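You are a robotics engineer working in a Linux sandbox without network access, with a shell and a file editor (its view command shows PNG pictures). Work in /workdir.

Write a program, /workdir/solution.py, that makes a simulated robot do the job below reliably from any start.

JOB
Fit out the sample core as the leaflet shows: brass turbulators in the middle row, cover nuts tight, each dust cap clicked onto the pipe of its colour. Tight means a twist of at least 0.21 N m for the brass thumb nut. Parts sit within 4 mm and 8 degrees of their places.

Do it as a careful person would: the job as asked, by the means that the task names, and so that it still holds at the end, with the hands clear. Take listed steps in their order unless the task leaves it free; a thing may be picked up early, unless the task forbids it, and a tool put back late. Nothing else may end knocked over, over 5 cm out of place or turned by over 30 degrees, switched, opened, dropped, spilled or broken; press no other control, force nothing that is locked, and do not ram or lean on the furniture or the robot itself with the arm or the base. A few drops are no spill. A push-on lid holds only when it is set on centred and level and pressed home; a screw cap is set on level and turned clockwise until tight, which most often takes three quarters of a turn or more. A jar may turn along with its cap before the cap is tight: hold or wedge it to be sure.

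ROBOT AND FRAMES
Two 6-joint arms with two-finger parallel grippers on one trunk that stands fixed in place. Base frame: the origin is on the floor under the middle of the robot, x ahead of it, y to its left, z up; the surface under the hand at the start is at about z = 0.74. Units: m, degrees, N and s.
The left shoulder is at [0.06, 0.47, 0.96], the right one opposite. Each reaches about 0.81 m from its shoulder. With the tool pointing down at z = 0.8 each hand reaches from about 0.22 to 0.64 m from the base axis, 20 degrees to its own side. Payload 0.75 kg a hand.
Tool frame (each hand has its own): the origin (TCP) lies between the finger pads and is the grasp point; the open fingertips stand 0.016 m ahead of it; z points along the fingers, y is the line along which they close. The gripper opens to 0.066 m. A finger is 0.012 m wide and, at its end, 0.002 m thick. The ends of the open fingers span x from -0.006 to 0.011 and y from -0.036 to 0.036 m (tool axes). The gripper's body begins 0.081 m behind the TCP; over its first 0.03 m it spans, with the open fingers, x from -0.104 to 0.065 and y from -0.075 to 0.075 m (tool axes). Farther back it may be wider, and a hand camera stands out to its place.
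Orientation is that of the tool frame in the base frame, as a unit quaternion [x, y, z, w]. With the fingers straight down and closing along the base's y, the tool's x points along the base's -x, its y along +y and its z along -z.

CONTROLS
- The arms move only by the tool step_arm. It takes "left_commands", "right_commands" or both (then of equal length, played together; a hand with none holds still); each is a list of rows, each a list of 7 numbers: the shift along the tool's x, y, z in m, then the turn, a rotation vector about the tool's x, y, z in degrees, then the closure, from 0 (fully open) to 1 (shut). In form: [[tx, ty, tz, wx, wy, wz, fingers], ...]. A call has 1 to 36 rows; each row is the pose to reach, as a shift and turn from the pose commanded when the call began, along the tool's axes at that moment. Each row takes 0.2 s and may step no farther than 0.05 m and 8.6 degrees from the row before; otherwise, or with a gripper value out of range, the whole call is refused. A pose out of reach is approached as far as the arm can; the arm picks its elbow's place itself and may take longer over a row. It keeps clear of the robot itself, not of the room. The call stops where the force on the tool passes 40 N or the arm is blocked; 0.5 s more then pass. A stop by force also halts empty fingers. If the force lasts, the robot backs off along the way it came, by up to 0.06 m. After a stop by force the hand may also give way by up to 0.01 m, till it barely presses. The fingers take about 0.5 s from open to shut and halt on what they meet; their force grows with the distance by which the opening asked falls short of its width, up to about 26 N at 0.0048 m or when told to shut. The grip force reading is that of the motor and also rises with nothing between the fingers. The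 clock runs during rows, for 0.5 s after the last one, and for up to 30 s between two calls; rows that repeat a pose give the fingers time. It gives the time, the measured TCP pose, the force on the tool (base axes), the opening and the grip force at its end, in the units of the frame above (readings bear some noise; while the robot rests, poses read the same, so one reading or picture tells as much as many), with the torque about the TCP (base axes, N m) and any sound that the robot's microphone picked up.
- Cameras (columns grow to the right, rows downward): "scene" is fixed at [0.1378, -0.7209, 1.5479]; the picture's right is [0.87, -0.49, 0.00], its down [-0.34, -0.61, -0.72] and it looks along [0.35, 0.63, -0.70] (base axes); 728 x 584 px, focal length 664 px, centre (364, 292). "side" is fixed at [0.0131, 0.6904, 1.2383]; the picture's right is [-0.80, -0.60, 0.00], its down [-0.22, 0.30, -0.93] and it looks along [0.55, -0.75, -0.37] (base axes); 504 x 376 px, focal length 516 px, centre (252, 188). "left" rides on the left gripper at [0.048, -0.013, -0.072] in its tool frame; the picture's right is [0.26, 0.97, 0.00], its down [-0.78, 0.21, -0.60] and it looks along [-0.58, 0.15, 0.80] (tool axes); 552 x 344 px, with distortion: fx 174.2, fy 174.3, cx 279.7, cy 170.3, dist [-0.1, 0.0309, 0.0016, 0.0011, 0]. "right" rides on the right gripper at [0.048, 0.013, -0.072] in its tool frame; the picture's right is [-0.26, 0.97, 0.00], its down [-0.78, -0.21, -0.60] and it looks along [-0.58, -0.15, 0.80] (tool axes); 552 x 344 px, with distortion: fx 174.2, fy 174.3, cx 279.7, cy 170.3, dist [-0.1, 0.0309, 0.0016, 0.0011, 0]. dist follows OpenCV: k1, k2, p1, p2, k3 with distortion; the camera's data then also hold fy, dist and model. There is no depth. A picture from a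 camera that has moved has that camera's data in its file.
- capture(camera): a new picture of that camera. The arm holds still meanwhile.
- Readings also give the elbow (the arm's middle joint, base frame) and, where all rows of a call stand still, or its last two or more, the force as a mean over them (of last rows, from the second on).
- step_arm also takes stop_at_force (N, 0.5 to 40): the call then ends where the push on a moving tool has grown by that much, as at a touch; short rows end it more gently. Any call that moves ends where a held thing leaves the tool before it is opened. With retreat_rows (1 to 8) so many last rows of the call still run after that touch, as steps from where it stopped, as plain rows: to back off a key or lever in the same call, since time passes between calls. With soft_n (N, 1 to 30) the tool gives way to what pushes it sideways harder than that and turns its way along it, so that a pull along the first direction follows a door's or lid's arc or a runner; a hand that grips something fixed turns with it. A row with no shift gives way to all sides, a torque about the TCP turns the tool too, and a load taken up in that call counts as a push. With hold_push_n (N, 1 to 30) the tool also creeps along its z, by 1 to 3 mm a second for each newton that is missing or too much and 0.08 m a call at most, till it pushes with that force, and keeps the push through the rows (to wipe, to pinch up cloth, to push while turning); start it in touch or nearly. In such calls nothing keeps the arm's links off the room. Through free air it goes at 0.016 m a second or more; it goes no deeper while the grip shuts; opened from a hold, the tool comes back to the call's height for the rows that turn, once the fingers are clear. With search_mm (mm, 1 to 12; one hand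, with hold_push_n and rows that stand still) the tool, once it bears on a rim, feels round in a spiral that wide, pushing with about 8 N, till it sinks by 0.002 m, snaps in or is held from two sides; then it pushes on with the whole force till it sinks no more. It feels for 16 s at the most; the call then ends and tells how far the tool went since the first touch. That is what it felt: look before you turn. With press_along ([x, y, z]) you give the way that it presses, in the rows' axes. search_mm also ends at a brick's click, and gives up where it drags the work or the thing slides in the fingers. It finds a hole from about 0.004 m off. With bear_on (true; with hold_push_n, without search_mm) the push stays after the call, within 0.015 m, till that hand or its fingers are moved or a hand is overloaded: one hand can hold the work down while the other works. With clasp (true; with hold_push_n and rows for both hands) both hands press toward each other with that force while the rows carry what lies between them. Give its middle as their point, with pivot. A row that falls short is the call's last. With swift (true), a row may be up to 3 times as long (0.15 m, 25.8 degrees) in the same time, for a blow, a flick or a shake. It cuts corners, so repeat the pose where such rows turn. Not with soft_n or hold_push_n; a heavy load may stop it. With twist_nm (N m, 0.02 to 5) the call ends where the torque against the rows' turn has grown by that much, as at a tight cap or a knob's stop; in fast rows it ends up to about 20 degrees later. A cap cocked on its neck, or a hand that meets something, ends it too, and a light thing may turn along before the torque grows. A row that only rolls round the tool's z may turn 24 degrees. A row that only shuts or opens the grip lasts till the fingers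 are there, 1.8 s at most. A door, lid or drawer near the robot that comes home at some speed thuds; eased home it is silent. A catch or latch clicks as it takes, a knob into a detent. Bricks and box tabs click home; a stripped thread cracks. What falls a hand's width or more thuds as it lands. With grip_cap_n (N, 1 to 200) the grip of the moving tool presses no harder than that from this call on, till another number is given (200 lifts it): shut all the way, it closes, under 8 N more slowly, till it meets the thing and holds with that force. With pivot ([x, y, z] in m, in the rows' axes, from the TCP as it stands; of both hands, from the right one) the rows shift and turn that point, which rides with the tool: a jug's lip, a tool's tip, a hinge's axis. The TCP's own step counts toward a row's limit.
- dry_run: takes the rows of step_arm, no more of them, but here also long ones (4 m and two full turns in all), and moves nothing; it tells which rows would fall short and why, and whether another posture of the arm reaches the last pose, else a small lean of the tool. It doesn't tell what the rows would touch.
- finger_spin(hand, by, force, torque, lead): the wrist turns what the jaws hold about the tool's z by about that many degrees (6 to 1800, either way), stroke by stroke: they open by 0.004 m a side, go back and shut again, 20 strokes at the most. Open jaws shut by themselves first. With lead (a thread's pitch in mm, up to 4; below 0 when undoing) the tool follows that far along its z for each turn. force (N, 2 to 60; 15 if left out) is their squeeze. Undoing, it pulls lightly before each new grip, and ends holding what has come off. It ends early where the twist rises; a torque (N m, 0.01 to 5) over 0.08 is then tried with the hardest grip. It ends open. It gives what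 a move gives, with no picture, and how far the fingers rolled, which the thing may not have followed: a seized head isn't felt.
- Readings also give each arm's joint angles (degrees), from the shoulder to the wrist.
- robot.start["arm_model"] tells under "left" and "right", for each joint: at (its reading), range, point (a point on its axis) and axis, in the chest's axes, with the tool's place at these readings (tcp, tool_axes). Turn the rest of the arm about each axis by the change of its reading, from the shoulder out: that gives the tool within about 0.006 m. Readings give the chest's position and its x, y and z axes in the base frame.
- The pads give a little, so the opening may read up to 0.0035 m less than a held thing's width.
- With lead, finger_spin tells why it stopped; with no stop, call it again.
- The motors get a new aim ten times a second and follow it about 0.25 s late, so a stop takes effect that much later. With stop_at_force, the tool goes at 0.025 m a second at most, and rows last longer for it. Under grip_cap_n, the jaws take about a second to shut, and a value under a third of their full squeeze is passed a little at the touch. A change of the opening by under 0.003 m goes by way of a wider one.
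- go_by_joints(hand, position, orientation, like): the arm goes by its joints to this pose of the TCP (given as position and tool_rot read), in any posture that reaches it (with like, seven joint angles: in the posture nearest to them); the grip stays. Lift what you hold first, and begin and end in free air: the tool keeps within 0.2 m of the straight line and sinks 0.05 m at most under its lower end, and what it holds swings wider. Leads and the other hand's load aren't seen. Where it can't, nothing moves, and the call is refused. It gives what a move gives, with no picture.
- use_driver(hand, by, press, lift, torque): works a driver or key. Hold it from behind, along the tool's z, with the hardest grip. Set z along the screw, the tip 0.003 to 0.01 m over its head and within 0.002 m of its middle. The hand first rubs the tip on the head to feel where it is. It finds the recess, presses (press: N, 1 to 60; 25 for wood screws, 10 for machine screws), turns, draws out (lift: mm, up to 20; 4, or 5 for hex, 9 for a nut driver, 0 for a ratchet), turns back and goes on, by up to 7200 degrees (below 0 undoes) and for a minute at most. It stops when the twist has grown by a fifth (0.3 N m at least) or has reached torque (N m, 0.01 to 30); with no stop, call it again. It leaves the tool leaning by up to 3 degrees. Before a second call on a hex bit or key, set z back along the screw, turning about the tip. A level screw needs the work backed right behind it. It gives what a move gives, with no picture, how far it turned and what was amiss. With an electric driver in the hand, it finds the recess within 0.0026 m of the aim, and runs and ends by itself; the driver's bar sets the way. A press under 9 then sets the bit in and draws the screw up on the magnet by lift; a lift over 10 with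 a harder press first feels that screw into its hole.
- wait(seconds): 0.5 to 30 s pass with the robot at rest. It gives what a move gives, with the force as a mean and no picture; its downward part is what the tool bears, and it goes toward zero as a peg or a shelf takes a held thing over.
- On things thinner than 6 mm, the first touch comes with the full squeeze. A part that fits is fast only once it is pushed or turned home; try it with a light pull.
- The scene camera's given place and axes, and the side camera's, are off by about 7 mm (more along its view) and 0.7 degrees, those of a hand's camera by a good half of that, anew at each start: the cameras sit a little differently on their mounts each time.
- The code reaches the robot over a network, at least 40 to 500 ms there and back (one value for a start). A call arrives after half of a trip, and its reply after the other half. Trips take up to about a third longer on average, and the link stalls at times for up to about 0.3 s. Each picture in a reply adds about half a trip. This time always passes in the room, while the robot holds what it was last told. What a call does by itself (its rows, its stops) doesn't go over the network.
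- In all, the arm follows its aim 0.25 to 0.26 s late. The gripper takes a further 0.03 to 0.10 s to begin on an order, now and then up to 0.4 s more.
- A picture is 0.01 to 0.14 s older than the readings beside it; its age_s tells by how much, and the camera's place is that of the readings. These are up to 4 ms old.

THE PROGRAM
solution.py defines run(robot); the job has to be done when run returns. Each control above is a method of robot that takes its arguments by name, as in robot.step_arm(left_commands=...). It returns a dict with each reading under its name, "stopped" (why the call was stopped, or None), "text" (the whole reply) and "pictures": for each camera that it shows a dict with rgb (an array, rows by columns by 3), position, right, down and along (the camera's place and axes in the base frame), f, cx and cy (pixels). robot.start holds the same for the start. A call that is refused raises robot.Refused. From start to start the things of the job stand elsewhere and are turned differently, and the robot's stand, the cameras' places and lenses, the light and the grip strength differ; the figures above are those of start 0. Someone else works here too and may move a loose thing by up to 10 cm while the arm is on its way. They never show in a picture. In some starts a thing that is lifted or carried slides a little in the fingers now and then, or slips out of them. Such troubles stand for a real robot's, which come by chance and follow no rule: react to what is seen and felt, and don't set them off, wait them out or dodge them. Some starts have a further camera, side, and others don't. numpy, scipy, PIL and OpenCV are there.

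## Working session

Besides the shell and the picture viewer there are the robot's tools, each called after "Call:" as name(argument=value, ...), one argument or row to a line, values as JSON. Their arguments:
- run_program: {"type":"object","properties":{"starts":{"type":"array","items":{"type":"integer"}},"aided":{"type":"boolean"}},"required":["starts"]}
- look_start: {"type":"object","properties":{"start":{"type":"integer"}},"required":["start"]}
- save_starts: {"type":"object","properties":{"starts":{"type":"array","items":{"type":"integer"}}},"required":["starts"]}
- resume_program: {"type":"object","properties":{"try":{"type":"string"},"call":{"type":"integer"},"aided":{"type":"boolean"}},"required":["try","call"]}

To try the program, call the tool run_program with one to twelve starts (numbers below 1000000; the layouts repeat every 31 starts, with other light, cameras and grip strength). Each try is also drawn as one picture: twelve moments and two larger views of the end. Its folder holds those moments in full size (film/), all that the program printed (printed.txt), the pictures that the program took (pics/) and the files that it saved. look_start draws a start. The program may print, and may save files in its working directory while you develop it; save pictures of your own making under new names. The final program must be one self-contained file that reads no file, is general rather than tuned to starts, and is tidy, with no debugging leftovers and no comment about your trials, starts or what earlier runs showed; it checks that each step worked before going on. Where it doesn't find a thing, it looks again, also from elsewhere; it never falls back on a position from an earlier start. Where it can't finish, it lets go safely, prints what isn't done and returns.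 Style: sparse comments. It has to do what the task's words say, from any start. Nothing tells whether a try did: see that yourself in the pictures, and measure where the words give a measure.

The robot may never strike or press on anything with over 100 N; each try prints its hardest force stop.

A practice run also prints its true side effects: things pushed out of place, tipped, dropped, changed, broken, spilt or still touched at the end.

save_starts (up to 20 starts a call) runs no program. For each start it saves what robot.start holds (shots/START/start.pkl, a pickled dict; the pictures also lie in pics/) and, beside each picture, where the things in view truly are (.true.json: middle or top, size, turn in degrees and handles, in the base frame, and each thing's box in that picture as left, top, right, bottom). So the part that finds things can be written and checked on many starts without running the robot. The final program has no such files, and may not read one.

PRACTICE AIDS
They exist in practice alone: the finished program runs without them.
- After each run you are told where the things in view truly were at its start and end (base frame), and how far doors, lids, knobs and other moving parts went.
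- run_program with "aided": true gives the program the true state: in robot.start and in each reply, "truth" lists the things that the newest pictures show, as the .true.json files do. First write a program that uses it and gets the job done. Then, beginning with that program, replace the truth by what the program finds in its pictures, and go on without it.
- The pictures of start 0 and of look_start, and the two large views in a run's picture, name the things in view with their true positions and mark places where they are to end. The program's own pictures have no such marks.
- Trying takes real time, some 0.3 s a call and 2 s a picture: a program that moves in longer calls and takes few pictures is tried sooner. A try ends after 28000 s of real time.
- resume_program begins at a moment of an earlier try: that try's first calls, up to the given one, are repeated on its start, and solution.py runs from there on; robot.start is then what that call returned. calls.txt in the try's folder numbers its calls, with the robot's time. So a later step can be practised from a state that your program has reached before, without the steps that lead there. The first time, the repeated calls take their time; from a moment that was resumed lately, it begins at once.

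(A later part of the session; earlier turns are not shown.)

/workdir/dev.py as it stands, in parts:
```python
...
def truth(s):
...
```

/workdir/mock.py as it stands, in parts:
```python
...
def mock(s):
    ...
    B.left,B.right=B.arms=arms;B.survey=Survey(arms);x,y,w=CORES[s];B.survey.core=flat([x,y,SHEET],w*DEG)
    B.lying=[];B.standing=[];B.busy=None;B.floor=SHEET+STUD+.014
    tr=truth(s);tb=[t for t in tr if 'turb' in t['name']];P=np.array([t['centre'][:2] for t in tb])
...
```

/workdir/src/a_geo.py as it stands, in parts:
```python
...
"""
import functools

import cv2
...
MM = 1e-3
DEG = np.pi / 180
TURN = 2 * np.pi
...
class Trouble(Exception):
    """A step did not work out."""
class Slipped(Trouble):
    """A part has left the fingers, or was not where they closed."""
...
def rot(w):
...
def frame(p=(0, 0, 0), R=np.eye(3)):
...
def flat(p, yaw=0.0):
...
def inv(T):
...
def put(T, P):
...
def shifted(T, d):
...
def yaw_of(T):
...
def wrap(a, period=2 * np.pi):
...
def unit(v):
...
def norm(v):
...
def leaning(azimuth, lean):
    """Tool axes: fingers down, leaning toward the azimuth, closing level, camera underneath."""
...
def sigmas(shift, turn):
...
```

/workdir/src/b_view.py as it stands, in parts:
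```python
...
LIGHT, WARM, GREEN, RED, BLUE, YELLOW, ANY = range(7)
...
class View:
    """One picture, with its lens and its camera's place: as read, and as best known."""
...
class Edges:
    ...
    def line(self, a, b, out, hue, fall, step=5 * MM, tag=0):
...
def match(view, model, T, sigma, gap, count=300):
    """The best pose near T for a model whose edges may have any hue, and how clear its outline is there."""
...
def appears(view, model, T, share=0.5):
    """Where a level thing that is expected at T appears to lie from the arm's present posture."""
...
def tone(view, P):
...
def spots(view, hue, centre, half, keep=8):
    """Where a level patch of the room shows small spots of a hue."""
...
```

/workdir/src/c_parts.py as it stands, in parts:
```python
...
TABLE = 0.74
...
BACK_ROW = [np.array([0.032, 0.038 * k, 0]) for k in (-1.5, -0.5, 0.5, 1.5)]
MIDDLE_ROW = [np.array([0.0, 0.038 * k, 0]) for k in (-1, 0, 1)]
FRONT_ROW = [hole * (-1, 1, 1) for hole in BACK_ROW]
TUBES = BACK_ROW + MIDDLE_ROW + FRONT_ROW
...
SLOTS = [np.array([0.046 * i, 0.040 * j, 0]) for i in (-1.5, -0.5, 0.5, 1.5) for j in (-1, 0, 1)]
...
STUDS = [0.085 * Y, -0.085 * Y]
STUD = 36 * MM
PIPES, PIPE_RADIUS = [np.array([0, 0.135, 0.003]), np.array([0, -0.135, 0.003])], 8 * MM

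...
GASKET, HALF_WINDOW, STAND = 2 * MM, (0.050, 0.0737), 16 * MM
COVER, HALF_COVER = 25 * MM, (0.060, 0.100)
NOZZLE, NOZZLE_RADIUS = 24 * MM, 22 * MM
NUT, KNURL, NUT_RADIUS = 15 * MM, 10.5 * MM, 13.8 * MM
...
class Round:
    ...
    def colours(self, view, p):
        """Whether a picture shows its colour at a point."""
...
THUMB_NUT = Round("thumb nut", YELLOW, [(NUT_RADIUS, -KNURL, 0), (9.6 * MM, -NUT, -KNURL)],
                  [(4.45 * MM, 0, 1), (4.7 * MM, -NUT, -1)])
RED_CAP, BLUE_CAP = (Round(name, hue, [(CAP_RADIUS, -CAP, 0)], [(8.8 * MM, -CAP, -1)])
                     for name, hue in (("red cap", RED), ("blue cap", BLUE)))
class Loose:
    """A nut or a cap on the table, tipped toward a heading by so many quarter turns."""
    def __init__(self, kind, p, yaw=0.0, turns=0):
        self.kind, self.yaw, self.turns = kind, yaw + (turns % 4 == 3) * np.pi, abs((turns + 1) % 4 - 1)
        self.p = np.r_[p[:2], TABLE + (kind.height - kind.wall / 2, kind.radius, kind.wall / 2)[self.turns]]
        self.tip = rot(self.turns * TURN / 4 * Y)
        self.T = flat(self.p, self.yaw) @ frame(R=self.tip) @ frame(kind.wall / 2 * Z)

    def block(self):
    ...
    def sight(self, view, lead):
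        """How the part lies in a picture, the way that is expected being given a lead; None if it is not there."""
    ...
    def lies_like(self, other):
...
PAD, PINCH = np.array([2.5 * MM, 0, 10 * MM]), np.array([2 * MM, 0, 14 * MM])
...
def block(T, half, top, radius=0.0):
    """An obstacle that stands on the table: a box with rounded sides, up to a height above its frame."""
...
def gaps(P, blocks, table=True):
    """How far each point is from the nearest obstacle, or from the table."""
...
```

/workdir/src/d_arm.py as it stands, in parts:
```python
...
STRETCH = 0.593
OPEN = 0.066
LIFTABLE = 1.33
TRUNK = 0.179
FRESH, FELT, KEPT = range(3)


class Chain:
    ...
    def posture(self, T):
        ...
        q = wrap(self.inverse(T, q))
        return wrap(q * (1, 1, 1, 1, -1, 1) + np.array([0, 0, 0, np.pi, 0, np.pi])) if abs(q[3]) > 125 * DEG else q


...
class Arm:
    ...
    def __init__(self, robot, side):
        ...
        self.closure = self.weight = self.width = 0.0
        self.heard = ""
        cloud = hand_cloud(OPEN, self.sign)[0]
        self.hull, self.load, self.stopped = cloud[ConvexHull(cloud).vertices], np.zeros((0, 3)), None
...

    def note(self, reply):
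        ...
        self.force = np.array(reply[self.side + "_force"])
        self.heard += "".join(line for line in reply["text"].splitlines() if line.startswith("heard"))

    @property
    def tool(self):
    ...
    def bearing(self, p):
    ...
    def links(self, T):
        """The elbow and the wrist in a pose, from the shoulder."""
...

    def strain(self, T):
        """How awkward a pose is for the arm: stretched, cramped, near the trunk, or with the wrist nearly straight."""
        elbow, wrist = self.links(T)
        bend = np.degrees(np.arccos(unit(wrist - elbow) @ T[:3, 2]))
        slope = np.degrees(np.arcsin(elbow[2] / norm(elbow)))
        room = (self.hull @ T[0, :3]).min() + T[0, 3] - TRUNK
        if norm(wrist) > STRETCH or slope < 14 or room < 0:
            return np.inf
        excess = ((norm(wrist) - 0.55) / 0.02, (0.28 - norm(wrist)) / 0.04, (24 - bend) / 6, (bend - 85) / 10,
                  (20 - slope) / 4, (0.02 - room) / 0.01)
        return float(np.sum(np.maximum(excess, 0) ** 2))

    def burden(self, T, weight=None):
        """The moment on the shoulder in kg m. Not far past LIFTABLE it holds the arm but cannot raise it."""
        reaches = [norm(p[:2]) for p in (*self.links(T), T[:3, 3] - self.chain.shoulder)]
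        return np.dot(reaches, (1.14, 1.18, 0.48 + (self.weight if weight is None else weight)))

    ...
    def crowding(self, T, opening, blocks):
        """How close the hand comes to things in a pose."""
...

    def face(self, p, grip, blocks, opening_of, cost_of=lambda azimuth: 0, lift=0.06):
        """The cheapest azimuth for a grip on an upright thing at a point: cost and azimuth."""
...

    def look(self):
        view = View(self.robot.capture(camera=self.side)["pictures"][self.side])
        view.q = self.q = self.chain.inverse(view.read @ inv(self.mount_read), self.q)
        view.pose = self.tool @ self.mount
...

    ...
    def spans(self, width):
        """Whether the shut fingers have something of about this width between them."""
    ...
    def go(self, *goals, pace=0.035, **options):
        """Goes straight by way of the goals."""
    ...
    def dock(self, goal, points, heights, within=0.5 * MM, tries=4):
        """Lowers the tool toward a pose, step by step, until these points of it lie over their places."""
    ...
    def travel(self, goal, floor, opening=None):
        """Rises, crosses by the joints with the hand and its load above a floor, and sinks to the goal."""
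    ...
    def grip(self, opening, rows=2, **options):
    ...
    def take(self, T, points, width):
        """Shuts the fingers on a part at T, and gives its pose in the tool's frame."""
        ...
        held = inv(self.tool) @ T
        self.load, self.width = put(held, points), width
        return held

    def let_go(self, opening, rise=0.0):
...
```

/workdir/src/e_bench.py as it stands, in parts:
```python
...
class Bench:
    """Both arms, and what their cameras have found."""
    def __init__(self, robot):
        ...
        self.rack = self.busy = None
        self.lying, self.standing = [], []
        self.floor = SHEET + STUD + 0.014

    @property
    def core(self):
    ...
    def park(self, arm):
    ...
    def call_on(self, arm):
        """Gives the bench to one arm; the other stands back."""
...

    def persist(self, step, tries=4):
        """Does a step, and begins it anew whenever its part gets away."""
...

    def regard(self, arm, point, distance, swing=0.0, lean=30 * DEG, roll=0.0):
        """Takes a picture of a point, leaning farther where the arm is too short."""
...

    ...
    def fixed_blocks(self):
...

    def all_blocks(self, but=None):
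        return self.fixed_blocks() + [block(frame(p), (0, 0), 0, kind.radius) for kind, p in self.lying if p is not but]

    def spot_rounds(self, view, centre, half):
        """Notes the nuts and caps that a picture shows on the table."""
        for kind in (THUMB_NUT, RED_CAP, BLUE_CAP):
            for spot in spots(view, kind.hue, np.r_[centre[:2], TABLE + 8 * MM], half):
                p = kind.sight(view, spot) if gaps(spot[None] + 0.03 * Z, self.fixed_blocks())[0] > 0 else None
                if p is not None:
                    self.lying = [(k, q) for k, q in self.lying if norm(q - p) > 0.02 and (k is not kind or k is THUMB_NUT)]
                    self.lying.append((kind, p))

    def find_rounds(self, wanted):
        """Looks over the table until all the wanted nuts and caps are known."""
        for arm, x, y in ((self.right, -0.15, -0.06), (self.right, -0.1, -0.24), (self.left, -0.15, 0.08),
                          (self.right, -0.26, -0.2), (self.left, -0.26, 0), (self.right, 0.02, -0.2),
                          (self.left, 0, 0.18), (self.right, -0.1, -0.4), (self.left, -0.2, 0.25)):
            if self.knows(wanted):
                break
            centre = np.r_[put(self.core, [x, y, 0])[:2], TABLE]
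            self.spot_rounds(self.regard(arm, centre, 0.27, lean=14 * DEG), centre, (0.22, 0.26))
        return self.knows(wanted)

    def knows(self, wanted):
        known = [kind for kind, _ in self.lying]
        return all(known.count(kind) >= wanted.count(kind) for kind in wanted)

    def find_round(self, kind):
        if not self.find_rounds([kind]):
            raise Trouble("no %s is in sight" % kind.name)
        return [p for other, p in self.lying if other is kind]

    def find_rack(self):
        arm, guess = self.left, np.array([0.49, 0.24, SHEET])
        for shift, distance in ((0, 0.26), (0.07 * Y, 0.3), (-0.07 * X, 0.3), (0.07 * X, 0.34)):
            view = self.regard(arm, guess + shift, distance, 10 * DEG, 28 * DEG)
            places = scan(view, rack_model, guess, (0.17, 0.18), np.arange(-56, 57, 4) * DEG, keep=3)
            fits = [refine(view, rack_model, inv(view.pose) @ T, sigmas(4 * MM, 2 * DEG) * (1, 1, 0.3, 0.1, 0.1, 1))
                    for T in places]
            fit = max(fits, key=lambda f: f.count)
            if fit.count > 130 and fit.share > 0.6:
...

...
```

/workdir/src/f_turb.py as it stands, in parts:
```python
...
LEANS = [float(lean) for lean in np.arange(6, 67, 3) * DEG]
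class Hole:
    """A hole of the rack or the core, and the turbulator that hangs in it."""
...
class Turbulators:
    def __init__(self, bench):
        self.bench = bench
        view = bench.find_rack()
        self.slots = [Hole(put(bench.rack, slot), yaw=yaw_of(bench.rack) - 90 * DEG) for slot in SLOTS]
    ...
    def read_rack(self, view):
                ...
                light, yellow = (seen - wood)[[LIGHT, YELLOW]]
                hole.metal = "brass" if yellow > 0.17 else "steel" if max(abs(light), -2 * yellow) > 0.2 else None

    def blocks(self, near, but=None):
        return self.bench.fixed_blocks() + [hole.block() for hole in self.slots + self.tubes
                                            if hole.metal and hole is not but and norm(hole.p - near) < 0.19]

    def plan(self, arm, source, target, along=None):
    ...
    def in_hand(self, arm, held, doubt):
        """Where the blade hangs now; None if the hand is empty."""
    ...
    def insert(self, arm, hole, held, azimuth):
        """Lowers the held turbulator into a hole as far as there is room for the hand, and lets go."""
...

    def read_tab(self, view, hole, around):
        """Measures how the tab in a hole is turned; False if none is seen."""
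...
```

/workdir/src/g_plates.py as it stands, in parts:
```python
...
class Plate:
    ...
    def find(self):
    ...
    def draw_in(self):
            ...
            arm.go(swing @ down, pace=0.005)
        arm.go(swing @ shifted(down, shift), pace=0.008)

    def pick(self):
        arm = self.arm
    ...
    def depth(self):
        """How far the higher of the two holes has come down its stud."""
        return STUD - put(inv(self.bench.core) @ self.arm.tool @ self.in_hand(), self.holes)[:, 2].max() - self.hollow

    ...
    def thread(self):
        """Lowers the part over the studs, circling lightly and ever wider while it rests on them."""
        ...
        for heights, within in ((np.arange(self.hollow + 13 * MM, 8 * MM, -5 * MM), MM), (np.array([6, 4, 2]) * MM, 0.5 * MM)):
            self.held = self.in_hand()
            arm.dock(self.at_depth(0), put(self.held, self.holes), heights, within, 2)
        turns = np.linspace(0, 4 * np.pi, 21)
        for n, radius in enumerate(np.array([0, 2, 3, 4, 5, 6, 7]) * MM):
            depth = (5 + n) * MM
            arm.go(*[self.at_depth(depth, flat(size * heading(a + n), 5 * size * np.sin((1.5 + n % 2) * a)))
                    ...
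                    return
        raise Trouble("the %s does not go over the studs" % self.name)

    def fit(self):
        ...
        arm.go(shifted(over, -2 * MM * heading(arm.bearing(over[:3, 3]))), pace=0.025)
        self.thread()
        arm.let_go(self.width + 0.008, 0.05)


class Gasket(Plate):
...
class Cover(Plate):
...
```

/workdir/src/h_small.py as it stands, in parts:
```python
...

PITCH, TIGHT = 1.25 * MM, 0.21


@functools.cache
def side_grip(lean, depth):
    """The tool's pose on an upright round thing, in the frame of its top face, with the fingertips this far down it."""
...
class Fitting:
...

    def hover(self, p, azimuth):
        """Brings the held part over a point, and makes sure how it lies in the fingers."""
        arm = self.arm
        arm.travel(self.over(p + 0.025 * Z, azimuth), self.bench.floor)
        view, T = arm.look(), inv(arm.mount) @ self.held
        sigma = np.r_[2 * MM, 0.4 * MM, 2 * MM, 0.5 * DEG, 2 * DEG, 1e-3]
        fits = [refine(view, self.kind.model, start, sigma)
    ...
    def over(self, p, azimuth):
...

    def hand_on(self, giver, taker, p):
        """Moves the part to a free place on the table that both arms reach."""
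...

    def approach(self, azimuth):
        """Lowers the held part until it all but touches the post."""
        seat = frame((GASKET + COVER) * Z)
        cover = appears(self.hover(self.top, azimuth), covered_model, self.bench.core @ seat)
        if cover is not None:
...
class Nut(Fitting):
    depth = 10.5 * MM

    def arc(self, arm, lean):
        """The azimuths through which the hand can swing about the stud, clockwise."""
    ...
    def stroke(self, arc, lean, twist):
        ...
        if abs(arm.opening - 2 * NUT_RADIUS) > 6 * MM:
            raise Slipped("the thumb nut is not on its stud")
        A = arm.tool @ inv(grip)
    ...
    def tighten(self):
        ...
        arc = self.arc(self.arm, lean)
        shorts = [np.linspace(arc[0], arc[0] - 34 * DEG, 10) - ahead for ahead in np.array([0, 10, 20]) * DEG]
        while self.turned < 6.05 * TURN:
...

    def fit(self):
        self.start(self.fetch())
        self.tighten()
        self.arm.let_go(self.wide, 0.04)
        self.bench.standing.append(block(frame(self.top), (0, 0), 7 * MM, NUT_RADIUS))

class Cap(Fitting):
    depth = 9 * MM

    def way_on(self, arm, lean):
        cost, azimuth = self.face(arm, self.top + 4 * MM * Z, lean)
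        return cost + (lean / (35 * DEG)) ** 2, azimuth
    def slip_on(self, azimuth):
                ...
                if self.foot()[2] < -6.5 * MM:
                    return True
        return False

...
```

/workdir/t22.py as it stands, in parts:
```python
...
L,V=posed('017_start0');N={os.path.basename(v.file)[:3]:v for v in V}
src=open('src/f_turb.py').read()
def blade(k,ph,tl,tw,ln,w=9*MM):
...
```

View /workdir/v/a.png

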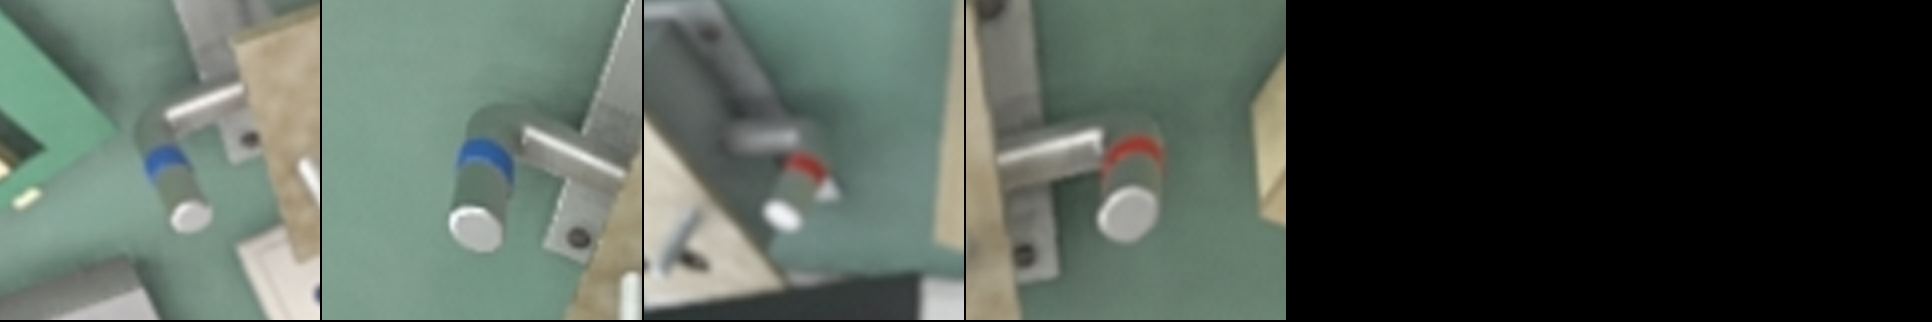

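```bash
cd /workdir; python - <<'E'
def sub(s,a,b):
    assert s.count(a)==1,(s.count(a),a);return s.replace(a,b)
def cut(s,a,b,new):
    i=s.index(a);j=s.index(b,i) if b else len(s);return s[:i]+new+s[j:]
p='src/a_geo.py';s=open(p).read()
s=sub(s,"import functools\n","import contextlib\nimport functools\n")
open(p,'w').write(s)

p='src/d_arm.py';s=open(p).read()
s=sub(s,'''        self.heard += "".join(line for line in reply["text"].splitlines() if line.startswith("heard"))
''','''        self.listen(reply)

    def listen(self, reply):
        self.heard += "".join(line for line in reply["text"].splitlines() if line.startswith("heard"))
''')
s=sub(s,'''        view = View(self.robot.capture(camera=self.side)["pictures"][self.side])
        view.q''','''        reply = self.robot.capture(camera=self.side)
        self.listen(reply)
        view = View(reply["pictures"][self.side])
        view.q''')
s=cut(s,'    def strain(self','    def burden','''    def strain(self, T):
        """How awkward a pose is for the arm: stretched, cramped, near the trunk, or with the wrist straight or wound up."""
        elbow, wrist = self.links(T)
        pitch = unit(np.cross(wrist - elbow, T[:3, 2]))
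        pitch *= 1 if pitch @ unit(np.cross(Z, wrist)) > np.cos(FOREARM_ROLL) else -1
        bend, roll = np.degrees(np.arccos(np.clip([unit(wrist - elbow) @ T[:3, 2], pitch @ T[:3, 1]], -1, 1)))
        slope = np.degrees(np.arcsin(elbow[2] / norm(elbow)))
        room = (self.hull @ T[0, :3]).min() + T[0, 3] - TRUNK
        if norm(wrist) > STRETCH or slope < 14 or room < 0 or bend > 116 or roll > 165:
            return np.inf
        excess = ((norm(wrist) - 0.55) / 0.02, (0.28 - norm(wrist)) / 0.04, (24 - bend) / 6, (bend - 85) / 10,
                  (roll - 140) / 12, (20 - slope) / 4, (0.02 - room) / 0.01)
        return float(np.sum(np.maximum(excess, 0) ** 2))

''')
s=sub(s,"if abs(q[3]) > 125 * DEG else q","if abs(q[3]) > FOREARM_ROLL else q")
s=sub(s,"TRUNK = 0.179\n","TRUNK = 0.179\nFOREARM_ROLL = 125 * DEG\n")
s=sub(s,'''    def face(self, p, grip''','''    def effort(self, T, opening, blocks):
        cost = max(self.strain(T), self.strain(shifted(T, 0.06 * Z)))
        return cost + self.crowding(T, opening, blocks) if cost < 25 else np.inf

    def face(self, p, grip''')
s=sub(s,"self.load, self.width = put(held, points), width","self.load, self.width, self.source = put(held, points), width, self.tool")
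s=sub(s,'''        self.heard = ""
        cloud''','''        self.heard, self.source = "", None
        cloud''')
open(p,'w').write(s)

p='src/e_bench.py';s=open(p).read()
s=sub(s,"        self.lying, self.standing = [], []\n","        self.lying, self.standing = [], []\n        self.wanted = [THUMB_NUT, THUMB_NUT, RED_CAP, BLUE_CAP]\n")
s=cut(s,'    def persist(','    def regard','''    def free_hand(self):
        """Puts back what the working hand still holds, opens it and raises it."""
        arm = self.busy
        if len(arm.load) and arm.spans(arm.width):
            with contextlib.suppress(Trouble):
                arm.travel(shifted(arm.source, 0.08 * Z), self.floor)
                arm.go(arm.source, pace=0.008)
        with contextlib.suppress(Trouble):
            arm.let_go(min(arm.width + 0.016, OPEN), 0.03)

    def persist(self, step, patience=8):
        """Does a step, and begins it anew after a mishap; a part that only got away is worth more tries."""
        while True:
            try:
                return step()
            except (Trouble, self.robot.Refused) as trouble:
                self.free_hand()
                patience -= 1 if isinstance(trouble, Slipped) else 3
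                if patience <= 0:
                    raise Trouble(trouble) from trouble
                print("Trying again:", trouble)

''')
s=cut(s,'    def all_blocks(','    def find_rack','''    def all_blocks(self, but=None):
        return self.fixed_blocks() + [part.block() for part in self.lying if part is not but]

    def remember(self, part):
        self.lying = [other for other in self.lying
                      if norm(other.p - part.p) > 0.018 and (other.kind is not part.kind or part.kind is THUMB_NUT)] + [part]

    def spot_rounds(self, view, centre, half):
        """Notes the nuts and caps that a picture shows on the table, beside those that are known there."""
        for kind in dict.fromkeys(self.wanted):
            for spot in spots(view, kind.hue, np.r_[centre[:2], TABLE + 8 * MM], half):
                if gaps(spot[None] + 0.03 * Z, self.all_blocks(), False)[0] > 5 * MM and kind.colours(view, spot):
                    part = Loose(kind, spot).sight(view, 18)
                    if part:
                        self.remember(part)

    def find_rounds(self):
        """Looks over the table until all the nuts and caps that are still wanted are known."""
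        for arm, x, y in ((self.right, -0.15, -0.06), (self.right, -0.1, -0.24), (self.left, -0.15, 0.08),
                          (self.right, -0.26, -0.2), (self.left, -0.26, 0), (self.right, 0.02, -0.2),
                          (self.left, 0, 0.18), (self.right, -0.1, -0.4), (self.left, -0.2, 0.25)):
            known = [part.kind for part in self.lying]
            if all(known.count(kind) >= self.wanted.count(kind) for kind in self.wanted):
                break
            centre = np.r_[put(self.core, [x, y, 0])[:2], TABLE]
            self.spot_rounds(self.regard(arm, centre, 0.27, lean=14 * DEG), centre, (0.22, 0.26))

    def find_round(self, kind):
        self.find_rounds()
        parts = [part for part in self.lying if part.kind is kind]
        if not parts:
            raise Trouble("no %s is in sight" % kind.name)
        return parts

    def free_place(self, blocks):
        """The roomiest place on the table that both arms reach."""
        places = np.array([(x, y, TABLE) for x in np.arange(0.33, 0.46, 0.02) for y in np.arange(-0.12, 0.13, 0.02)])
        far = [max(norm((place - arm.chain.shoulder)[:2]) for arm in self.arms) for place in places]
        return places[np.argmax(np.minimum(gaps(places, blocks, False), 0.08) - 0.5 * np.maximum(far, 0.57))]

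    def pipe_for(self, kind):
        """The pipe that belongs to a cap, by the coloured band on either pipe."""
        for swing in np.array([0, 25, -25]) * DEG:
            for arm, (pipe, other) in ((self.left, PIPES), (self.right, PIPES[::-1]))[::1 if self.busy is self.left else -1]:
                p = put(self.core, pipe - BAND * Z)
                view = self.regard(arm, p, 0.2, swing * arm.sign, 35 * DEG)
                facing = p + PIPE_RADIUS * unit((view.pose[:3, 3] - p) * (X + Y))
                band = tone(view, facing + np.linspace(-3 * MM, 3 * MM, 7)[:, None] * Z)
                if band is not None and abs(band[RED] - band[BLUE]) > 0.6:
                    return pipe if (band[RED] > band[BLUE]) == (kind is RED_CAP) else other
        raise Trouble("the pipes' colours are not in sight")

''')
open(p,'w').write(s)
p='src/c_parts.py';s=open(p).read()
s=sub(s,"PIPES, PIPE_RADIUS = [np.array([0, 0.135, 0.003]), np.array([0, -0.135, 0.003])], 8 * MM","PIPES = [np.array([0, 0.135, 0.003]), np.array([0, -0.135, 0.003])]\nPIPE_RADIUS, BAND = 8 * MM, 25 * MM")
open(p,'w').write(s)

p='src/g_plates.py';s=open(p).read()
s=sub(s,'''        return STUD - put(inv(self.bench.core) @ self.arm.tool @ self.in_hand(), self.holes)[:, 2].max() - self.hollow''','''        self.held = self.in_hand()
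        return STUD - put(inv(self.bench.core) @ self.arm.tool @ self.held, self.holes)[:, 2].max() - self.hollow''')
s=sub(s,'''np.array([0, 2, 3, 4, 5, 6, 7]) * MM):
            depth = (5 + n) * MM''','''np.array([0, 2, 3, 4, 2.5, 5, 3.5, 6, 4.5, 7]) * MM):
            depth = (5 + min(n, 0.5 * n + 1)) * MM''')
s=sub(s,'''                    return
        raise Trouble("the %s does not go over the studs" % self.name)''','''                    return True
        return False''')
s=sub(s,'''        self.thread()
        arm.let_go(self.width + 0.008, 0.05)
''','''        threaded = self.thread()
        arm.let_go(self.width + 0.008, 0.05)
        if not threaded:
            raise Trouble("the %s does not go over the studs" % self.name)
''')
s=sub(s,'''        arm.go(swing @ shifted(down, shift), pace=0.008)
''','''        arm.go(swing @ shifted(down, shift), pace=0.008)
        arm.source = arm.tool
''')
s=sub(s,'''        arm = self.arm
        self.find()
''','''        arm = self.arm
        self.bench.find_rounds()
        self.find()
''')
open(p,'w').write(s)

p='src/f_turb.py';s=open(p).read()
s=cut(s,'    def read_tab(',None,'''    def shows_tab(self, view, hole, around=12):
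        """Whether a picture shows a tab in a hole; notes how it is turned."""
        yaws = hole.yaw + np.arange(-around, around + 1, 24) * DEG
        T, clear = max((match(view, tab_model, inv(view.pose) @ flat(hole.p, yaw),
                              np.array([1, 1, 0.5, 0.5, 0.5, 8]) * sigmas(MM, DEG), 0.8 * MM, 100) for yaw in yaws),
                       key=lambda found: found[1])
        if clear > 0.6:
            hole.yaw = yaw_of(view.pose @ T)
        return clear > 0.6

    def filled(self, hole):
        """Looks for a tab in a hole, from several sides if need be."""
        arms = self.bench.arms if hole in self.tubes else [self.bench.left]
        return any(self.shows_tab(self.bench.regard(arm, hole.p, 0.15, swing * DEG), hole, 84)
                   for arm in arms for swing in (0, -25, 25))

    def move(self, arm, source, target, along=None):
        metal, begun = source.metal, []

        def attempt():
            if begun:
                target.metal, source.metal = (metal if self.filled(hole) else None for hole in (target, source))
                if target.metal and not source.metal:
                    return
            if target.metal or not source.metal:
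                raise Trouble("a %s turbulator is lost" % metal)
            cost, *plan = self.plan(arm, source, target, along)
            if cost == np.inf:
                raise Trouble("a turbulator is out of reach")
            begun.append(plan)
            self.carry(arm, source, target, *plan)

        self.bench.persist(attempt)

    def carry(self, arm, source, target, lean, first, second):
        self.bench.call_on(arm)
        held = self.pick(arm, source, lean, first)
        metal, source.metal = source.metal, None
        self.insert(arm, target, held, second)
        target.metal, target.yaw = metal, second

    def route(self, tube, row, metal):
        """The moves that fill a tube; what the left arm cannot reach it leaves in a nearer tube for the right one."""
        left, right = self.bench.arms
        sources = [slot for slot in self.slots if slot.metal == metal]
        if not sources:
            raise Trouble("no %s turbulator is left" % metal)

        def fetch(target, along=None):
            return min(((self.plan(left, slot, target, along), (left, slot, target, along)) for slot in sources),
                       key=lambda option: option[0][0])

        plan, leg = fetch(tube)
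        routes = [(plan[0], [leg])]
        stops = [stop for stop in self.tubes if not stop.metal and stop is not tube
                 and (stop in row or (stop in self.tubes[4:7]) != (metal == "brass"))]
        for stop in stops if plan[0] > 9 else []:
            first, leg = fetch(stop, right.bearing(stop.p))
            if first[0] < np.inf:
                second = self.plan(right, Hole(stop.p, metal, first[3]), tube)
                routes.append((0.6 * (first[0] + second[0]) + (2 if stop in row else 4), [leg, (right, stop, tube)]))
        cost, route = min(routes, key=lambda option: option[0])
        if cost == np.inf:
            raise Trouble("a tube is out of reach")
        return route

    def fill(self, row, metal):
        for tube in row:
            for leg in self.route(tube, row, metal):
                self.move(*leg)
        view = self.bench.regard(self.bench.left, np.mean([tube.p for tube in row], 0), 0.16)
        if not all(self.shows_tab(view, tube) or self.filled(tube) for tube in row):
            raise Trouble("a tube is seen to be empty")
        self.bench.standing += [tube.block() for tube in row]

    def fit(self):
        self.bench.persist(self.read_rack)
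        for row, metal in ((self.tubes[:4], "steel"), (self.tubes[4:7], "brass"), (self.tubes[7:], "steel")):
            self.fill(row, metal)
''')
s=cut(s,'        view = bench.find_rack()','        wood =','''        self.slots = []
        self.tubes = [Hole(put(bench.core, tube)) for tube in TUBES]
        self.along = yaw_of(bench.core) + 90 * DEG

    def read_rack(self):
        view, rack = self.bench.find_rack(), self.bench.rack
        self.slots = [Hole(put(rack, slot), yaw=yaw_of(rack) - 90 * DEG) for slot in SLOTS]
''')
s=sub(s,'''> 0.2 else None

''','''> 0.2 else None
        metals = [slot.metal for slot in self.slots]
        if metals.count("brass") < len(MIDDLE_ROW) or metals.count("steel") < len(BACK_ROW + FRONT_ROW):
            raise Trouble("not all turbulators are in sight")

''')
s=sub(s,'''        self.bench.standing += [tube.block() for tube in row]
''','')
s=s.rstrip('\n')+'''
        self.bench.standing += [tube.block() for tube in self.tubes]
'''
open(p,'w').write(s)

p='src/h_small.py';s=open(p).read()
s=sub(s,"PITCH, TIGHT = 1.25 * MM, 0.21\n","PITCH, TIGHT = 1.25 * MM, 0.21\nAZIMUTHS = np.arange(0, 360, 10) * DEG\nFORWARD, BACKWARD = 54 * DEG, -36 * DEG\n")
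s=cut(s,'    def face(self','    def hover','''    def grip_on(self, part, azimuth, lean):
        """The tool's pose on a part that is on the table."""
        tips = (self.kind.height - self.depth, self.kind.radius - 6.5 * MM, 2.5 * MM)[part.turns]
        return flat([*part.p[:2], TABLE + tips], azimuth) @ side_grip(lean, 0.0)

    def pick(self, arm, part, azimuth, lean):
        self.arm, bench = arm, self.bench
        bench.call_on(arm)
        arm.travel(shifted(self.grip_on(part, azimuth, lean), 0.04 * Z), bench.floor, self.wide)
        bench.lying.remove(part)
        seen = part.sight(arm.look(), 8)
        if seen is None or not seen.lies_like(part):
            bench.lying += [seen] if seen else []
            raise Slipped("the %s is not as it was seen" % self.kind.name)
        azimuth += wrap(seen.yaw - part.yaw)
        arm.dock(self.grip_on(seen, azimuth, lean), [PAD], np.array([26, 14, 5, 0]) * MM, 0.8 * MM, 2)
        T = seen.T if seen.turns == 1 else Loose(self.kind, seen.p, azimuth, seen.turns).T
        self.held = arm.take(T, self.kind.rims, 2 * self.kind.radius - MM)
        self.held[1, 3] = 0
        arm.go(shifted(arm.tool, 0.04 * Z), pace=0.012, hold=0)

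''')
s=cut(s,'    def hover','        view, T = arm.look()','''    def hover(self, goal):
        """Brings the tool over a pose, and makes sure how the part lies in the fingers."""
        arm = self.arm
        arm.travel(shifted(goal, 0.025 * Z), self.bench.floor)
''')
s=cut(s,'    def hand_on','    def approach','''    def put_down(self, part, azimuth, lean):
        R = leaning(azimuth, lean)

        def goal():
            return frame(part.p - R @ put(self.held, -self.kind.wall / 2 * Z), R)

        self.hover(goal())
        self.arm.dock(goal(), [PAD], np.array([14, 6, 1, -2]) * MM, 3 * MM, 0)
        self.arm.let_go(self.wide, 0.04)
        self.bench.remember(part)

    def ways_to_move(self, part, righting):
        """Azimuth and lean of each grip on a part, the lean to put it down with, and its quarter turns then."""
        sides = [(part.yaw, 1), (part.yaw + np.pi, -1)] if part.turns == 1 else [(a, part.turns) for a in AZIMUTHS]
        for azimuth, turns in sides:
            if turns in (1, 2):
                yield azimuth, BACKWARD, FORWARD, turns - 1
            if turns in (-1, 2):
                yield azimuth, FORWARD, BACKWARD, turns + 1
            for lean in () if righting else LEANS[::2]:
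                yield azimuth, lean, lean, turns

    def plan_move(self, part):
        """How to bring a part to a free place; one that has fallen over is given a quarter turn on the way, if it can be."""
        blocks = self.bench.all_blocks(part)
        place = self.bench.free_place(blocks)

        def effort(arm, part, azimuth, lean):
            return arm.effort(self.grip_on(part, azimuth, lean), self.wide, blocks)

        @functools.cache
        def sequel(yaw, turns):
            return 8 + best(Loose(self.kind, place, yaw, turns), True)[0] if turns else 0

        @functools.cache
        def ending(arm, lean, turns):
            ends = [(effort(arm, end, azimuth, lean), end, azimuth)
                    for azimuth in AZIMUTHS for end in [Loose(self.kind, place, azimuth, turns)]]
            return min(((cost + sequel(end.yaw * (end.turns == 1), end.turns), end, azimuth, lean)
                        for cost, end, azimuth in ends if cost < np.inf), key=lambda end: end[0], default=(np.inf,))

        def best(part, righting):
            picks = [(effort(arm, part, azimuth, lean), arm, (part, azimuth, lean), then)
                     for arm in self.bench.arms for azimuth, lean, *then in self.ways_to_move(part, righting)]
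            return min(((cost + end[0], arm, pick, end[1:]) for cost, arm, pick, then in picks if cost < np.inf
                        for end in [ending(arm, *then)]), key=lambda plan: plan[0], default=(np.inf,))

        return best(part, False)

    def fetch(self):
        """Picks the part up with the arm and the lean that suit its place, and gives the azimuth to begin with.

        A part that has fallen over, or that only the other arm reaches, is first set upright between the arms.
        """
        bench = self.bench
        bench.find_round(self.kind)
        ends = {(arm, lean): self.way_on(arm, lean) for arm in bench.arms for lean in LEANS}
        least = min(cost for cost, _ in ends.values())
        if least == np.inf:
            raise Trouble("the place of the %s is out of reach" % self.kind.name)
        for moves in range(5):
            parts = bench.find_round(self.kind)
            plans = [(cost + first, (arm, part, pick, lean), azimuth) for (arm, lean), (cost, azimuth) in ends.items()
                     if cost < least + 8 for part in parts if not part.turns
                     for first, pick in [arm.face(part.p + self.kind.wall / 2 * Z, self.grip(lean),
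                                                  bench.all_blocks(part), lambda _: self.wide)]]
            cost, pick, azimuth = min(plans, key=lambda plan: plan[0], default=(np.inf, None, None))
            if cost < least + 10 or moves and cost < np.inf:
                self.pick(*pick)
                return azimuth
            cost, *plan = min((self.plan_move(part) for part in parts), key=lambda plan: plan[0])
            if cost == np.inf:
                break
            self.pick(plan[0], *plan[1])
            self.put_down(*plan[2])
        raise Trouble("the %s is out of reach" % self.kind.name)

''')
s=sub(s,"appears(self.hover(self.top, azimuth), covered_model","appears(self.hover(self.over(self.top, azimuth)), covered_model")
s=sub(s,'''        cost, azimuth = self.face(arm, self.top + 4 * MM * Z, lean)''','''        cost, azimuth = arm.face(self.top + 4 * MM * Z, self.grip(lean), self.bench.all_blocks(), lambda _: self.wide)''')
s=sub(s,'''    depth = 10.5 * MM

''','''    depth, turned = 10.5 * MM, None

''')
s=sub(s,'''            raise Slipped("the thumb nut is not on its stud")''','''            self.turned = None
            raise Slipped("the thumb nut is not on its stud")''')
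s=sub(s,'''        self.start(self.fetch())
        self.tighten()
        self.arm.let_go(self.wide, 0.04)
''','''        if self.turned is None:
            self.start(self.fetch())
        else:
            self.resume()
        self.tighten()
        self.arm.let_go(self.wide, 0.04)
        self.bench.wanted.remove(self.kind)
''')
s=sub(s,'''        else:
            self.resume()
''','')
s=sub(s,'''        shorts = [np.linspace''','''        if self.arm.tool[2, 3] > self.top[2] + 0.03:
            self.arm.travel(flat(self.top + NUT * Z, arc[0]) @ self.grip(lean), self.bench.floor, self.wide)
        shorts = [np.linspace''')
s=sub(s,'''    depth = 9 * MM

''','''    depth, way = 9 * MM, None

    def __init__(self, bench, kind):
        super().__init__(bench, kind, bench.pipe_for(kind))

''')
s=cut(s,'''    def fit(self):
        azimuth = self.fetch()''',None,'''    def set_on(self, azimuth):
        for _ in range(3):
            self.approach(azimuth)
            if self.slip_on(azimuth):
                self.press((8, 12, 16, 20, 24))
                self.arm.let_go(self.wide - 0.004, 0.04)
                return azimuth, np.arccos(-self.held[2, 2])
        raise Trouble("the %s does not go over its pipe" % self.kind.name)

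    def fit(self):
        if self.way is None:
            self.way = self.set_on(self.fetch())
            self.bench.wanted.remove(self.kind)
        if not self.clicked():
            self.thumb(*self.way)
        if not self.clicked():
            raise Trouble("the %s is on its pipe, but no click was heard" % self.kind.name)
''')
open(p,'w').write(s)
open('src/i_run.py','w').write('''

# ---------------------------------------------------------------- the job

def run(robot):
    bench = Bench(robot)

    def calibrate():
        for arm in bench.arms[::-1]:
            bench.persist(lambda: bench.calibrate(arm))

    stages = [
        [("finding the core", calibrate)],
        [("turbulators", lambda: Turbulators(bench).fit())],
        [("gasket", lambda: bench.persist(Gasket(bench).fit))],
        [("cover", lambda: bench.persist(Cover(bench).fit))],
        [(side + " thumb nut", lambda stud=stud: bench.persist(Nut(bench, THUMB_NUT, stud + STUD * Z).fit))
         for side, stud in zip(("right", "left"), STUDS[::-1])],
        [(kind.name, lambda kind=kind: bench.persist(Cap(bench, kind).fit)) for kind in (RED_CAP, BLUE_CAP)]]
    undone = []
    for stage in stages:
        if undone:
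            undone += [name for name, _ in stage]
            continue
        for name, step in stage:
            try:
                step()
            except (Trouble, robot.Refused) as trouble:
                print("%s: %s" % (name, trouble))
                undone.append(name)
    with contextlib.suppress(Trouble, robot.Refused):
        bench.park(bench.busy)
    print("Not done: " + ", ".join(undone) if undone else "The core is fitted out.")
''')
E
sed -i 's/B.lying=\[\];/B.lying=[];B.wanted=[THUMB_NUT,THUMB_NUT,RED_CAP,BLUE_CAP];/' mock.py
cat > t69.py <<'E'
from mock import *
def furnish(s):
    B=mock(s)
    for t in B.tr:
        k={'brass thumb nut':THUMB_NUT,'red dust cap':RED_CAP,'blue dust cap':BLUE_CAP}.get(t['name'])
        if k:B.lying.append(Loose(k,np.array(t['centre'])))
        if 'gasket' in t['name'] and 'rest' not in t['name']:B.standing.append(block(flat(t['centre'],t['yaw']*DEG),(.069,.057),-MM))
    top=B.core@frame((GASKET+COVER)*Z);B.standing+=[block(top,HALF_COVER,0),block(top,(0,0),NOZZLE,NOZZLE_RADIUS)]
    return B
if __name__=='__main__':
  rng=np.random.default_rng(1)
  for s in range(int(sys.argv[1]),31,2):
    B=furnish(s)
    for i in rng.permutation(4)[:2]:
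        old=B.lying[i];p=old.p+rng.normal(size=3)*.02;part=B.lying[i]=Loose(old.kind,p,rng.uniform(0,TURN),rng.choice([1,1,2]))
        F=Nut(B,THUMB_NUT,STUDS[0]) if old.kind is THUMB_NUT else Fitting(B,old.kind,PIPES[0]);F.depth=10.5*MM if old.kind is THUMB_NUT else 9*MM
        o='%d %s (%.0f %.0f) t%d room %.0f'%(s,old.kind.name[:3],*(p[:2]*1e3),part.turns,1e3*gaps(p[None],B.all_blocks(part),False)[0]);t0=time.time()
        for k in range(5):
            pl=F.plan_move(part)
            if pl[0]==np.inf:o+=' FAIL';break
            B.lying[i]=part=pl[3][0];o+=' | %.1f %s %.0f>%.0f t%d'%(pl[0],pl[1].side[0],pl[2][2]/DEG,pl[3][2]/DEG,part.turns)
            if not part.turns:break
        B.lying[i]=old
        print(o,'%.1fs'%(time.time()-t0),flush=True)
E
(python t69.py 0 > o0.txt 2>&1 & python t69.py 1 > o1.txt 2>&1; wait); cat o0.txt o1.txt
```

```text
0 thu (384 -66) t1 room 55 | 0.0 l -36>54 t0 0.4s
0 thu (294 -311) t2 room 140 | 10.4 r -36>54 t1 | 0.0 l -36>54 t0 1.1s
2 thu (404 -154) t1 room 69 | 9.0 r 6>6 t1 | 0.0 r -36>54 t0 0.7s
Traceback (most recent call last):
  File "/workdir/t69.py", line 15, in <module>
    old=B.lying[i];p=old.p+rng.normal(size=3)*.02;part=B.lying[i]=Loose(old.kind,p,rng.uniform(0,TURN),rng.choice([1,1,2]))
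        ~~~~~~~^^^
IndexError: list index out of range
1 thu (442 54) t1 room 31 | 0.0 l 54>-36 t0 0.3s
1 thu (486 30) t2 room 42 | 8.7 l -36>54 t1 | 0.0 r -36>54 t0 1.1s
3 thu (418 -117) t1 room 55 | 8.0 r 18>18 t1 | 0.0 l 54>-36 t0 0.8s
Traceback (most recent call last):
  File "/workdir/t69.py", line 15, in <module>
    old=B.lying[i];p=old.p+rng.normal(size=3)*.02;part=B.lying[i]=Loose(old.kind,p,rng.uniform(0,TURN),rng.choice([1,1,2]))
        ~~~~~~~^^^
IndexError: list index out of range
```

```bash
cd /workdir; sed -i 's/rng.permutation(4)\[:2\]/rng.permutation(len(B.lying))/' t69.py; (python t69.py 0 > o0.txt 2>&1 & python t69.py 1 > o1.txt 2>&1; wait); cat o0.txt o1.txt | awk '{n=gsub(/\|/,"|"); if ($0~/FAIL/ || $0~/Trace|Error/ || n>2 || ($0~/\) t1/ && n>1)) print; c[n]++} END{for(k in c)print k,c[k]}'; python - <<'E'
from mock import *
print([(t['name'],t['centre']) for t in truth(2) if 'turb' not in t['name']])
E
```

```text
2 thu (401 -118) t1 room 71 | 9.0 r 6>6 t1 | 0.0 r -36>54 t0 0.6s
4 thu (559 -2) t2 room 12 FAIL 0.2s
4 red (518 -76) t1 room 52 | 8.0 r 36>36 t1 | 0.0 l -36>54 t0 0.6s
6 thu (405 -68) t1 room 65 | 8.0 r 12>12 t1 | 0.0 l -36>54 t0 0.8s
8 thu (407 -107) t1 room 56 | 8.0 r 6>6 t1 | 0.0 l -36>54 t0 0.8s
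10 red (515 103) t1 room 19 FAIL 0.0s
12 red (378 63) t1 room 33 | 8.0 l 6>6 t1 | 0.0 r 54>-36 t0 0.9s
12 thu (339 115) t1 room 64 | 8.0 l 12>12 t1 | 0.0 r -36>54 t0 0.7s
16 thu (394 -60) t1 room 37 | 8.0 r 12>12 t1 | 0.0 l -36>54 t0 0.8s
18 red (429 26) t1 room 53 FAIL 0.0s
24 thu (548 -251) t2 room 8 FAIL 0.3s
24 red (317 -154) t1 room 117 | 8.0 r 6>6 t1 | 0.0 r -36>54 t0 0.7s
26 thu (334 -84) t1 room 70 | 8.0 r 18>18 t1 | 0.0 r -36>54 t0 0.7s
26 thu (435 -18) t1 room 44 FAIL 0.0s
28 thu (317 -324) t1 room 126 | 8.2 r 6>6 t1 | 0.0 r -36>54 t0 0.7s
28 thu (427 -110) t1 room 28 FAIL 0.0s
30 thu (484 -129) t1 room 40 | 8.0 r 12>12 t1 | 0.0 l -36>54 t0 0.7s
3 red (400 -31) t1 room 24 FAIL 0.0s
3 thu (415 -81) t1 room 54 | 8.0 r 18>18 t1 | 0.0 l 54>-36 t0 0.7s
7 red (401 -85) t1 room 81 | 8.0 r 6>6 t1 | 0.0 l -36>54 t0 0.8s
9 thu (364 -36) t1 room 74 | 8.0 l 24>24 t1 | 0.0 r -36>54 t0 0.9s
9 red (479 94) t1 room 14 FAIL 0.0s
11 red (411 84) t1 room 48 | 8.0 l 12>12 t1 | 0.0 r -36>54 t0 0.7s
13 red (359 -141) t1 room 30 | 8.0 r 12>12 t1 | 0.0 l -36>54 t0 0.9s
13 thu (386 -143) t1 room 28 FAIL 0.0s
13 thu (403 -96) t1 room 25 | 8.9 r 12>12 t1 | 0.0 l -36>54 t0 0.8s
17 thu (446 144) t1 room 37 FAIL 0.0s
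19 red (466 51) t1 room 4 FAIL 0.0s
19 thu (441 -81) t1 room 32 FAIL 0.0s
21 thu (491 -77) t1 room 19 FAIL 0.0s
27 thu (327 -117) t1 room 60 | 8.0 r 6>6 t1 | 0.0 r 54>-36 t0 0.9s
27 thu (445 -117) t1 room 24 FAIL 0.0s
29 thu (453 -33) t1 room 31 | 11.1 r 54>54 t1 | 0.0 l 54>-36 t0 0.5s
0 14
1 24
2 55
[('header gasket', [0.44, -0.384, 0.757]), ('header cover', [0.645, -0.34, 0.765]), ('brass thumb nut', [0.37, -0.039, 0.747]), ('brass thumb nut', [0.407, -0.144, 0.747]), ('red dust cap', [0.396, 0.021, 0.748])]
```

```bash
cd /workdir; cat > t70.py <<'E'
from t69 import *
for s,p in((18,(.429,.026)),(26,(.435,-.018)),(17,(.446,.144)),(19,(.441,-.081))):
    B=furnish(s);B.lying=[q for q in B.lying if norm(q.p[:2]-p)>.05];F=Nut(B,THUMB_NUT,STUDS[0]);bl=B.all_blocks();print(s,B.core[:2,3])
    for a in B.arms:
        o=''
        for az in np.arange(0,360,15)*DEG:
            part=Loose(THUMB_NUT,np.array(p),az,1)
            st=min(max(a.strain(F.grip_on(part,az,l)),a.strain(shifted(F.grip_on(part,az,l),.06*Z))) for l in np.arange(-36,55,6)*DEG)
            c=min(a.effort(F.grip_on(part,az,l),F.wide,bl) for l in np.arange(-36,55,6)*DEG)
            o+=' %s/%s'%tuple('%.0f'%x if x<99 else '-' for x in(st,c))
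        print(a.side[0],o)
E
python t70.py
```

```text
18 [0.54 0.04]
l  0/0 0/0 1/1 2/4 0/- 0/- 0/- 0/- 2/4 7/7 0/0 0/0 0/0 0/0 1/1 2/4 0/- 0/- 0/- 0/- 0/1 0/0 0/0 0/0
r  0/0 0/0 0/0 0/0 0/0 0/- 0/- 0/- -/- -/- -/- -/- 0/0 0/0 0/0 2/2 4/4 0/- 0/- 0/- -/- -/- -/- -/-
26 [0.54 0.04]
l  0/0 -/- -/- -/- -/- 0/- 0/- 0/- 3/- 3/3 0/0 0/0 0/0 -/- -/- -/- -/- 0/- 0/- 0/- 0/5 0/0 0/0 0/0
r  0/0 0/0 0/0 0/0 0/5 0/- 0/- 0/- 0/- 5/- 3/3 0/0 0/0 0/0 0/0 6/6 2/4 0/- 0/- 0/- 0/- 5/- 3/3 0/0
17 [0.54 0.03]
l  0/0 0/0 0/0 0/0 0/- 0/- 0/- 0/3 0/- 8/- 2/- 0/2 0/0 0/0 0/0 0/0 0/- 0/- 0/- 0/2 0/0 0/0 0/0 0/0
r  -/- -/- -/- -/- -/- -/- -/- -/- -/- -/- -/- -/- -/- -/- -/- -/- -/- -/- -/- -/- -/- -/- -/- -/-
19 [ 0.53 -0.05]
l  -/- -/- -/- -/- -/- -/- 3/- 0/- -/- 2/5 0/0 -/- -/- -/- -/- -/- -/- -/- 0/- 0/- 0/- 0/2 0/0 2/2
r  0/0 0/0 0/0 0/1 0/- 0/- 0/- 0/- 0/- 0/3 0/0 0/0 0/0 0/0 1/1 -/- 1/- 0/- 0/- 0/- 0/- 0/3 0/0 0/0
```

```bash
cd /workdir; cat > ed.py <<'E'
class Ed:
    def __init__(s,p):s.p='/workdir/src/'+p;s.s=open(s.p).read()
    def sub(s,a,b):
        assert s.s.count(a)==1,(s.s.count(a),a);s.s=s.s.replace(a,b);return s
    def cut(s,a,b,new):
        i=s.s.index(a);j=s.s.index(b,i) if b else len(s.s);s.s=s.s[:i]+new+s.s[j:];return s
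    def __enter__(s):return s
    def __exit__(s,t,*a):
        if t is None:open(s.p,'w').write(s.s)
E
python - <<'E'
from ed import Ed
with Ed('c_parts.py') as e:
    e.sub("self.kind, self.yaw, self.turns = kind, yaw + (turns % 4 == 3) * np.pi, abs((turns + 1) % 4 - 1)","self.kind, self.yaw, self.turns = kind, yaw, turns")
    e.sub("kind.wall / 2)[self.turns]]\n        self.tip = rot(self.turns *","kind.wall / 2)[turns]]\n        self.tip = rot(turns *")
    e.sub("self.T = flat(self.p, self.yaw) @","self.T = flat(self.p, yaw) @")
with Ed('h_small.py') as e:
    e.sub('''        self.held = arm.take(T, self.kind.rims, 2 * self.kind.radius - MM)
        self.held[1, 3] = 0
''','''        across = put(inv(arm.tool) @ T, self.kind.rims)[:, 1]
        self.held = shifted(arm.take(T, self.kind.rims, np.ptp(across) - MM), -(across.min() + across.max()) / 2 * Y)
''')
    e.cut('    def ways_to_move','    def plan_move','''    def ways_to_move(self, part, righting):
        """Azimuth and lean of each grip on a part, the lean to put it down with, and how it lies to the hand then."""
        carries = [] if righting else [(lean, lean) for lean in np.linspace(BACKWARD, FORWARD, 11)]
        for azimuth in part.yaw + np.arange(4) * TURN / 4 if part.turns == 1 else AZIMUTHS:
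            for lean, after in [(BACKWARD, FORWARD), (FORWARD, BACKWARD)] + carries:
                x, y, z = np.rint(rot((lean - after) * Y) @ rot(-azimuth * Z) @ part.T[:3, 2]).astype(int)
                if lean == after or 1 - z < part.turns:
                    yield azimuth, lean, after, np.arctan2(y, x), 1 - z

''')
    e.sub("def ending(arm, lean, turns):","def ending(arm, lean, skew, turns):")
    e.sub("Loose(self.kind, place, azimuth, turns)]]","Loose(self.kind, place, azimuth + skew, turns)]]")
    e.sub("sequel(end.yaw * (end.turns == 1), end.turns)","sequel(round(end.yaw % TURN, 6) * (turns == 1), turns)")
    e.sub("""cost + sequel(round""","""cost + sequel(round""")
    e.sub("return arm.effort(self.grip_on(part, azimuth, lean), self.wide, blocks)","return arm.effort(self.grip_on(part, azimuth, lean), self.wide, blocks) + ((lean - 20 * DEG) / (50 * DEG)) ** 2")
E
(python t69.py 0 > o0.txt 2>&1 & python t69.py 1 > o1.txt 2>&1; wait); cat o0.txt o1.txt | awk '{n=gsub(/\|/,"|"); if ($0~/FAIL/ || $0~/Trace|Error/ || n>2) print; c[n]++} END{for(k in c)print k,c[k]}'; head -8 o0.txt
```

```text
4 thu (559 -2) t2 room 12 FAIL 0.2s
10 red (515 103) t1 room 19 FAIL 0.0s
24 thu (548 -251) t2 room 8 FAIL 0.3s
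9 red (479 94) t1 room 14 FAIL 0.0s
21 thu (491 -77) t1 room 19 FAIL 0.0s
0 5
1 24
2 64
0 thu (384 -66) t1 room 55 | 1.7 l -36>54 t0 0.6s
0 thu (294 -311) t2 room 140 | 13.8 r -36>54 t1 | 1.7 l -36>54 t0 1.7s
0 red (333 -58) t1 room 34 | 4.1 l 54>-36 t0 0.8s
2 red (390 5) t1 room 35 | 2.5 r -36>54 t0 0.7s
2 thu (401 -118) t1 room 71 | 10.0 r 27>27 t1 | 1.7 r -36>54 t0 1.6s
2 thu (367 -47) t2 room 63 | 12.2 l -36>54 t1 | 1.7 r 54>-36 t0 1.9s
4 thu (559 -2) t2 room 12 FAIL 0.2s
4 thu (359 -137) t2 room 168 | 12.2 r 54>-36 t1 | 1.7 l -36>54 t0 1.9s
```

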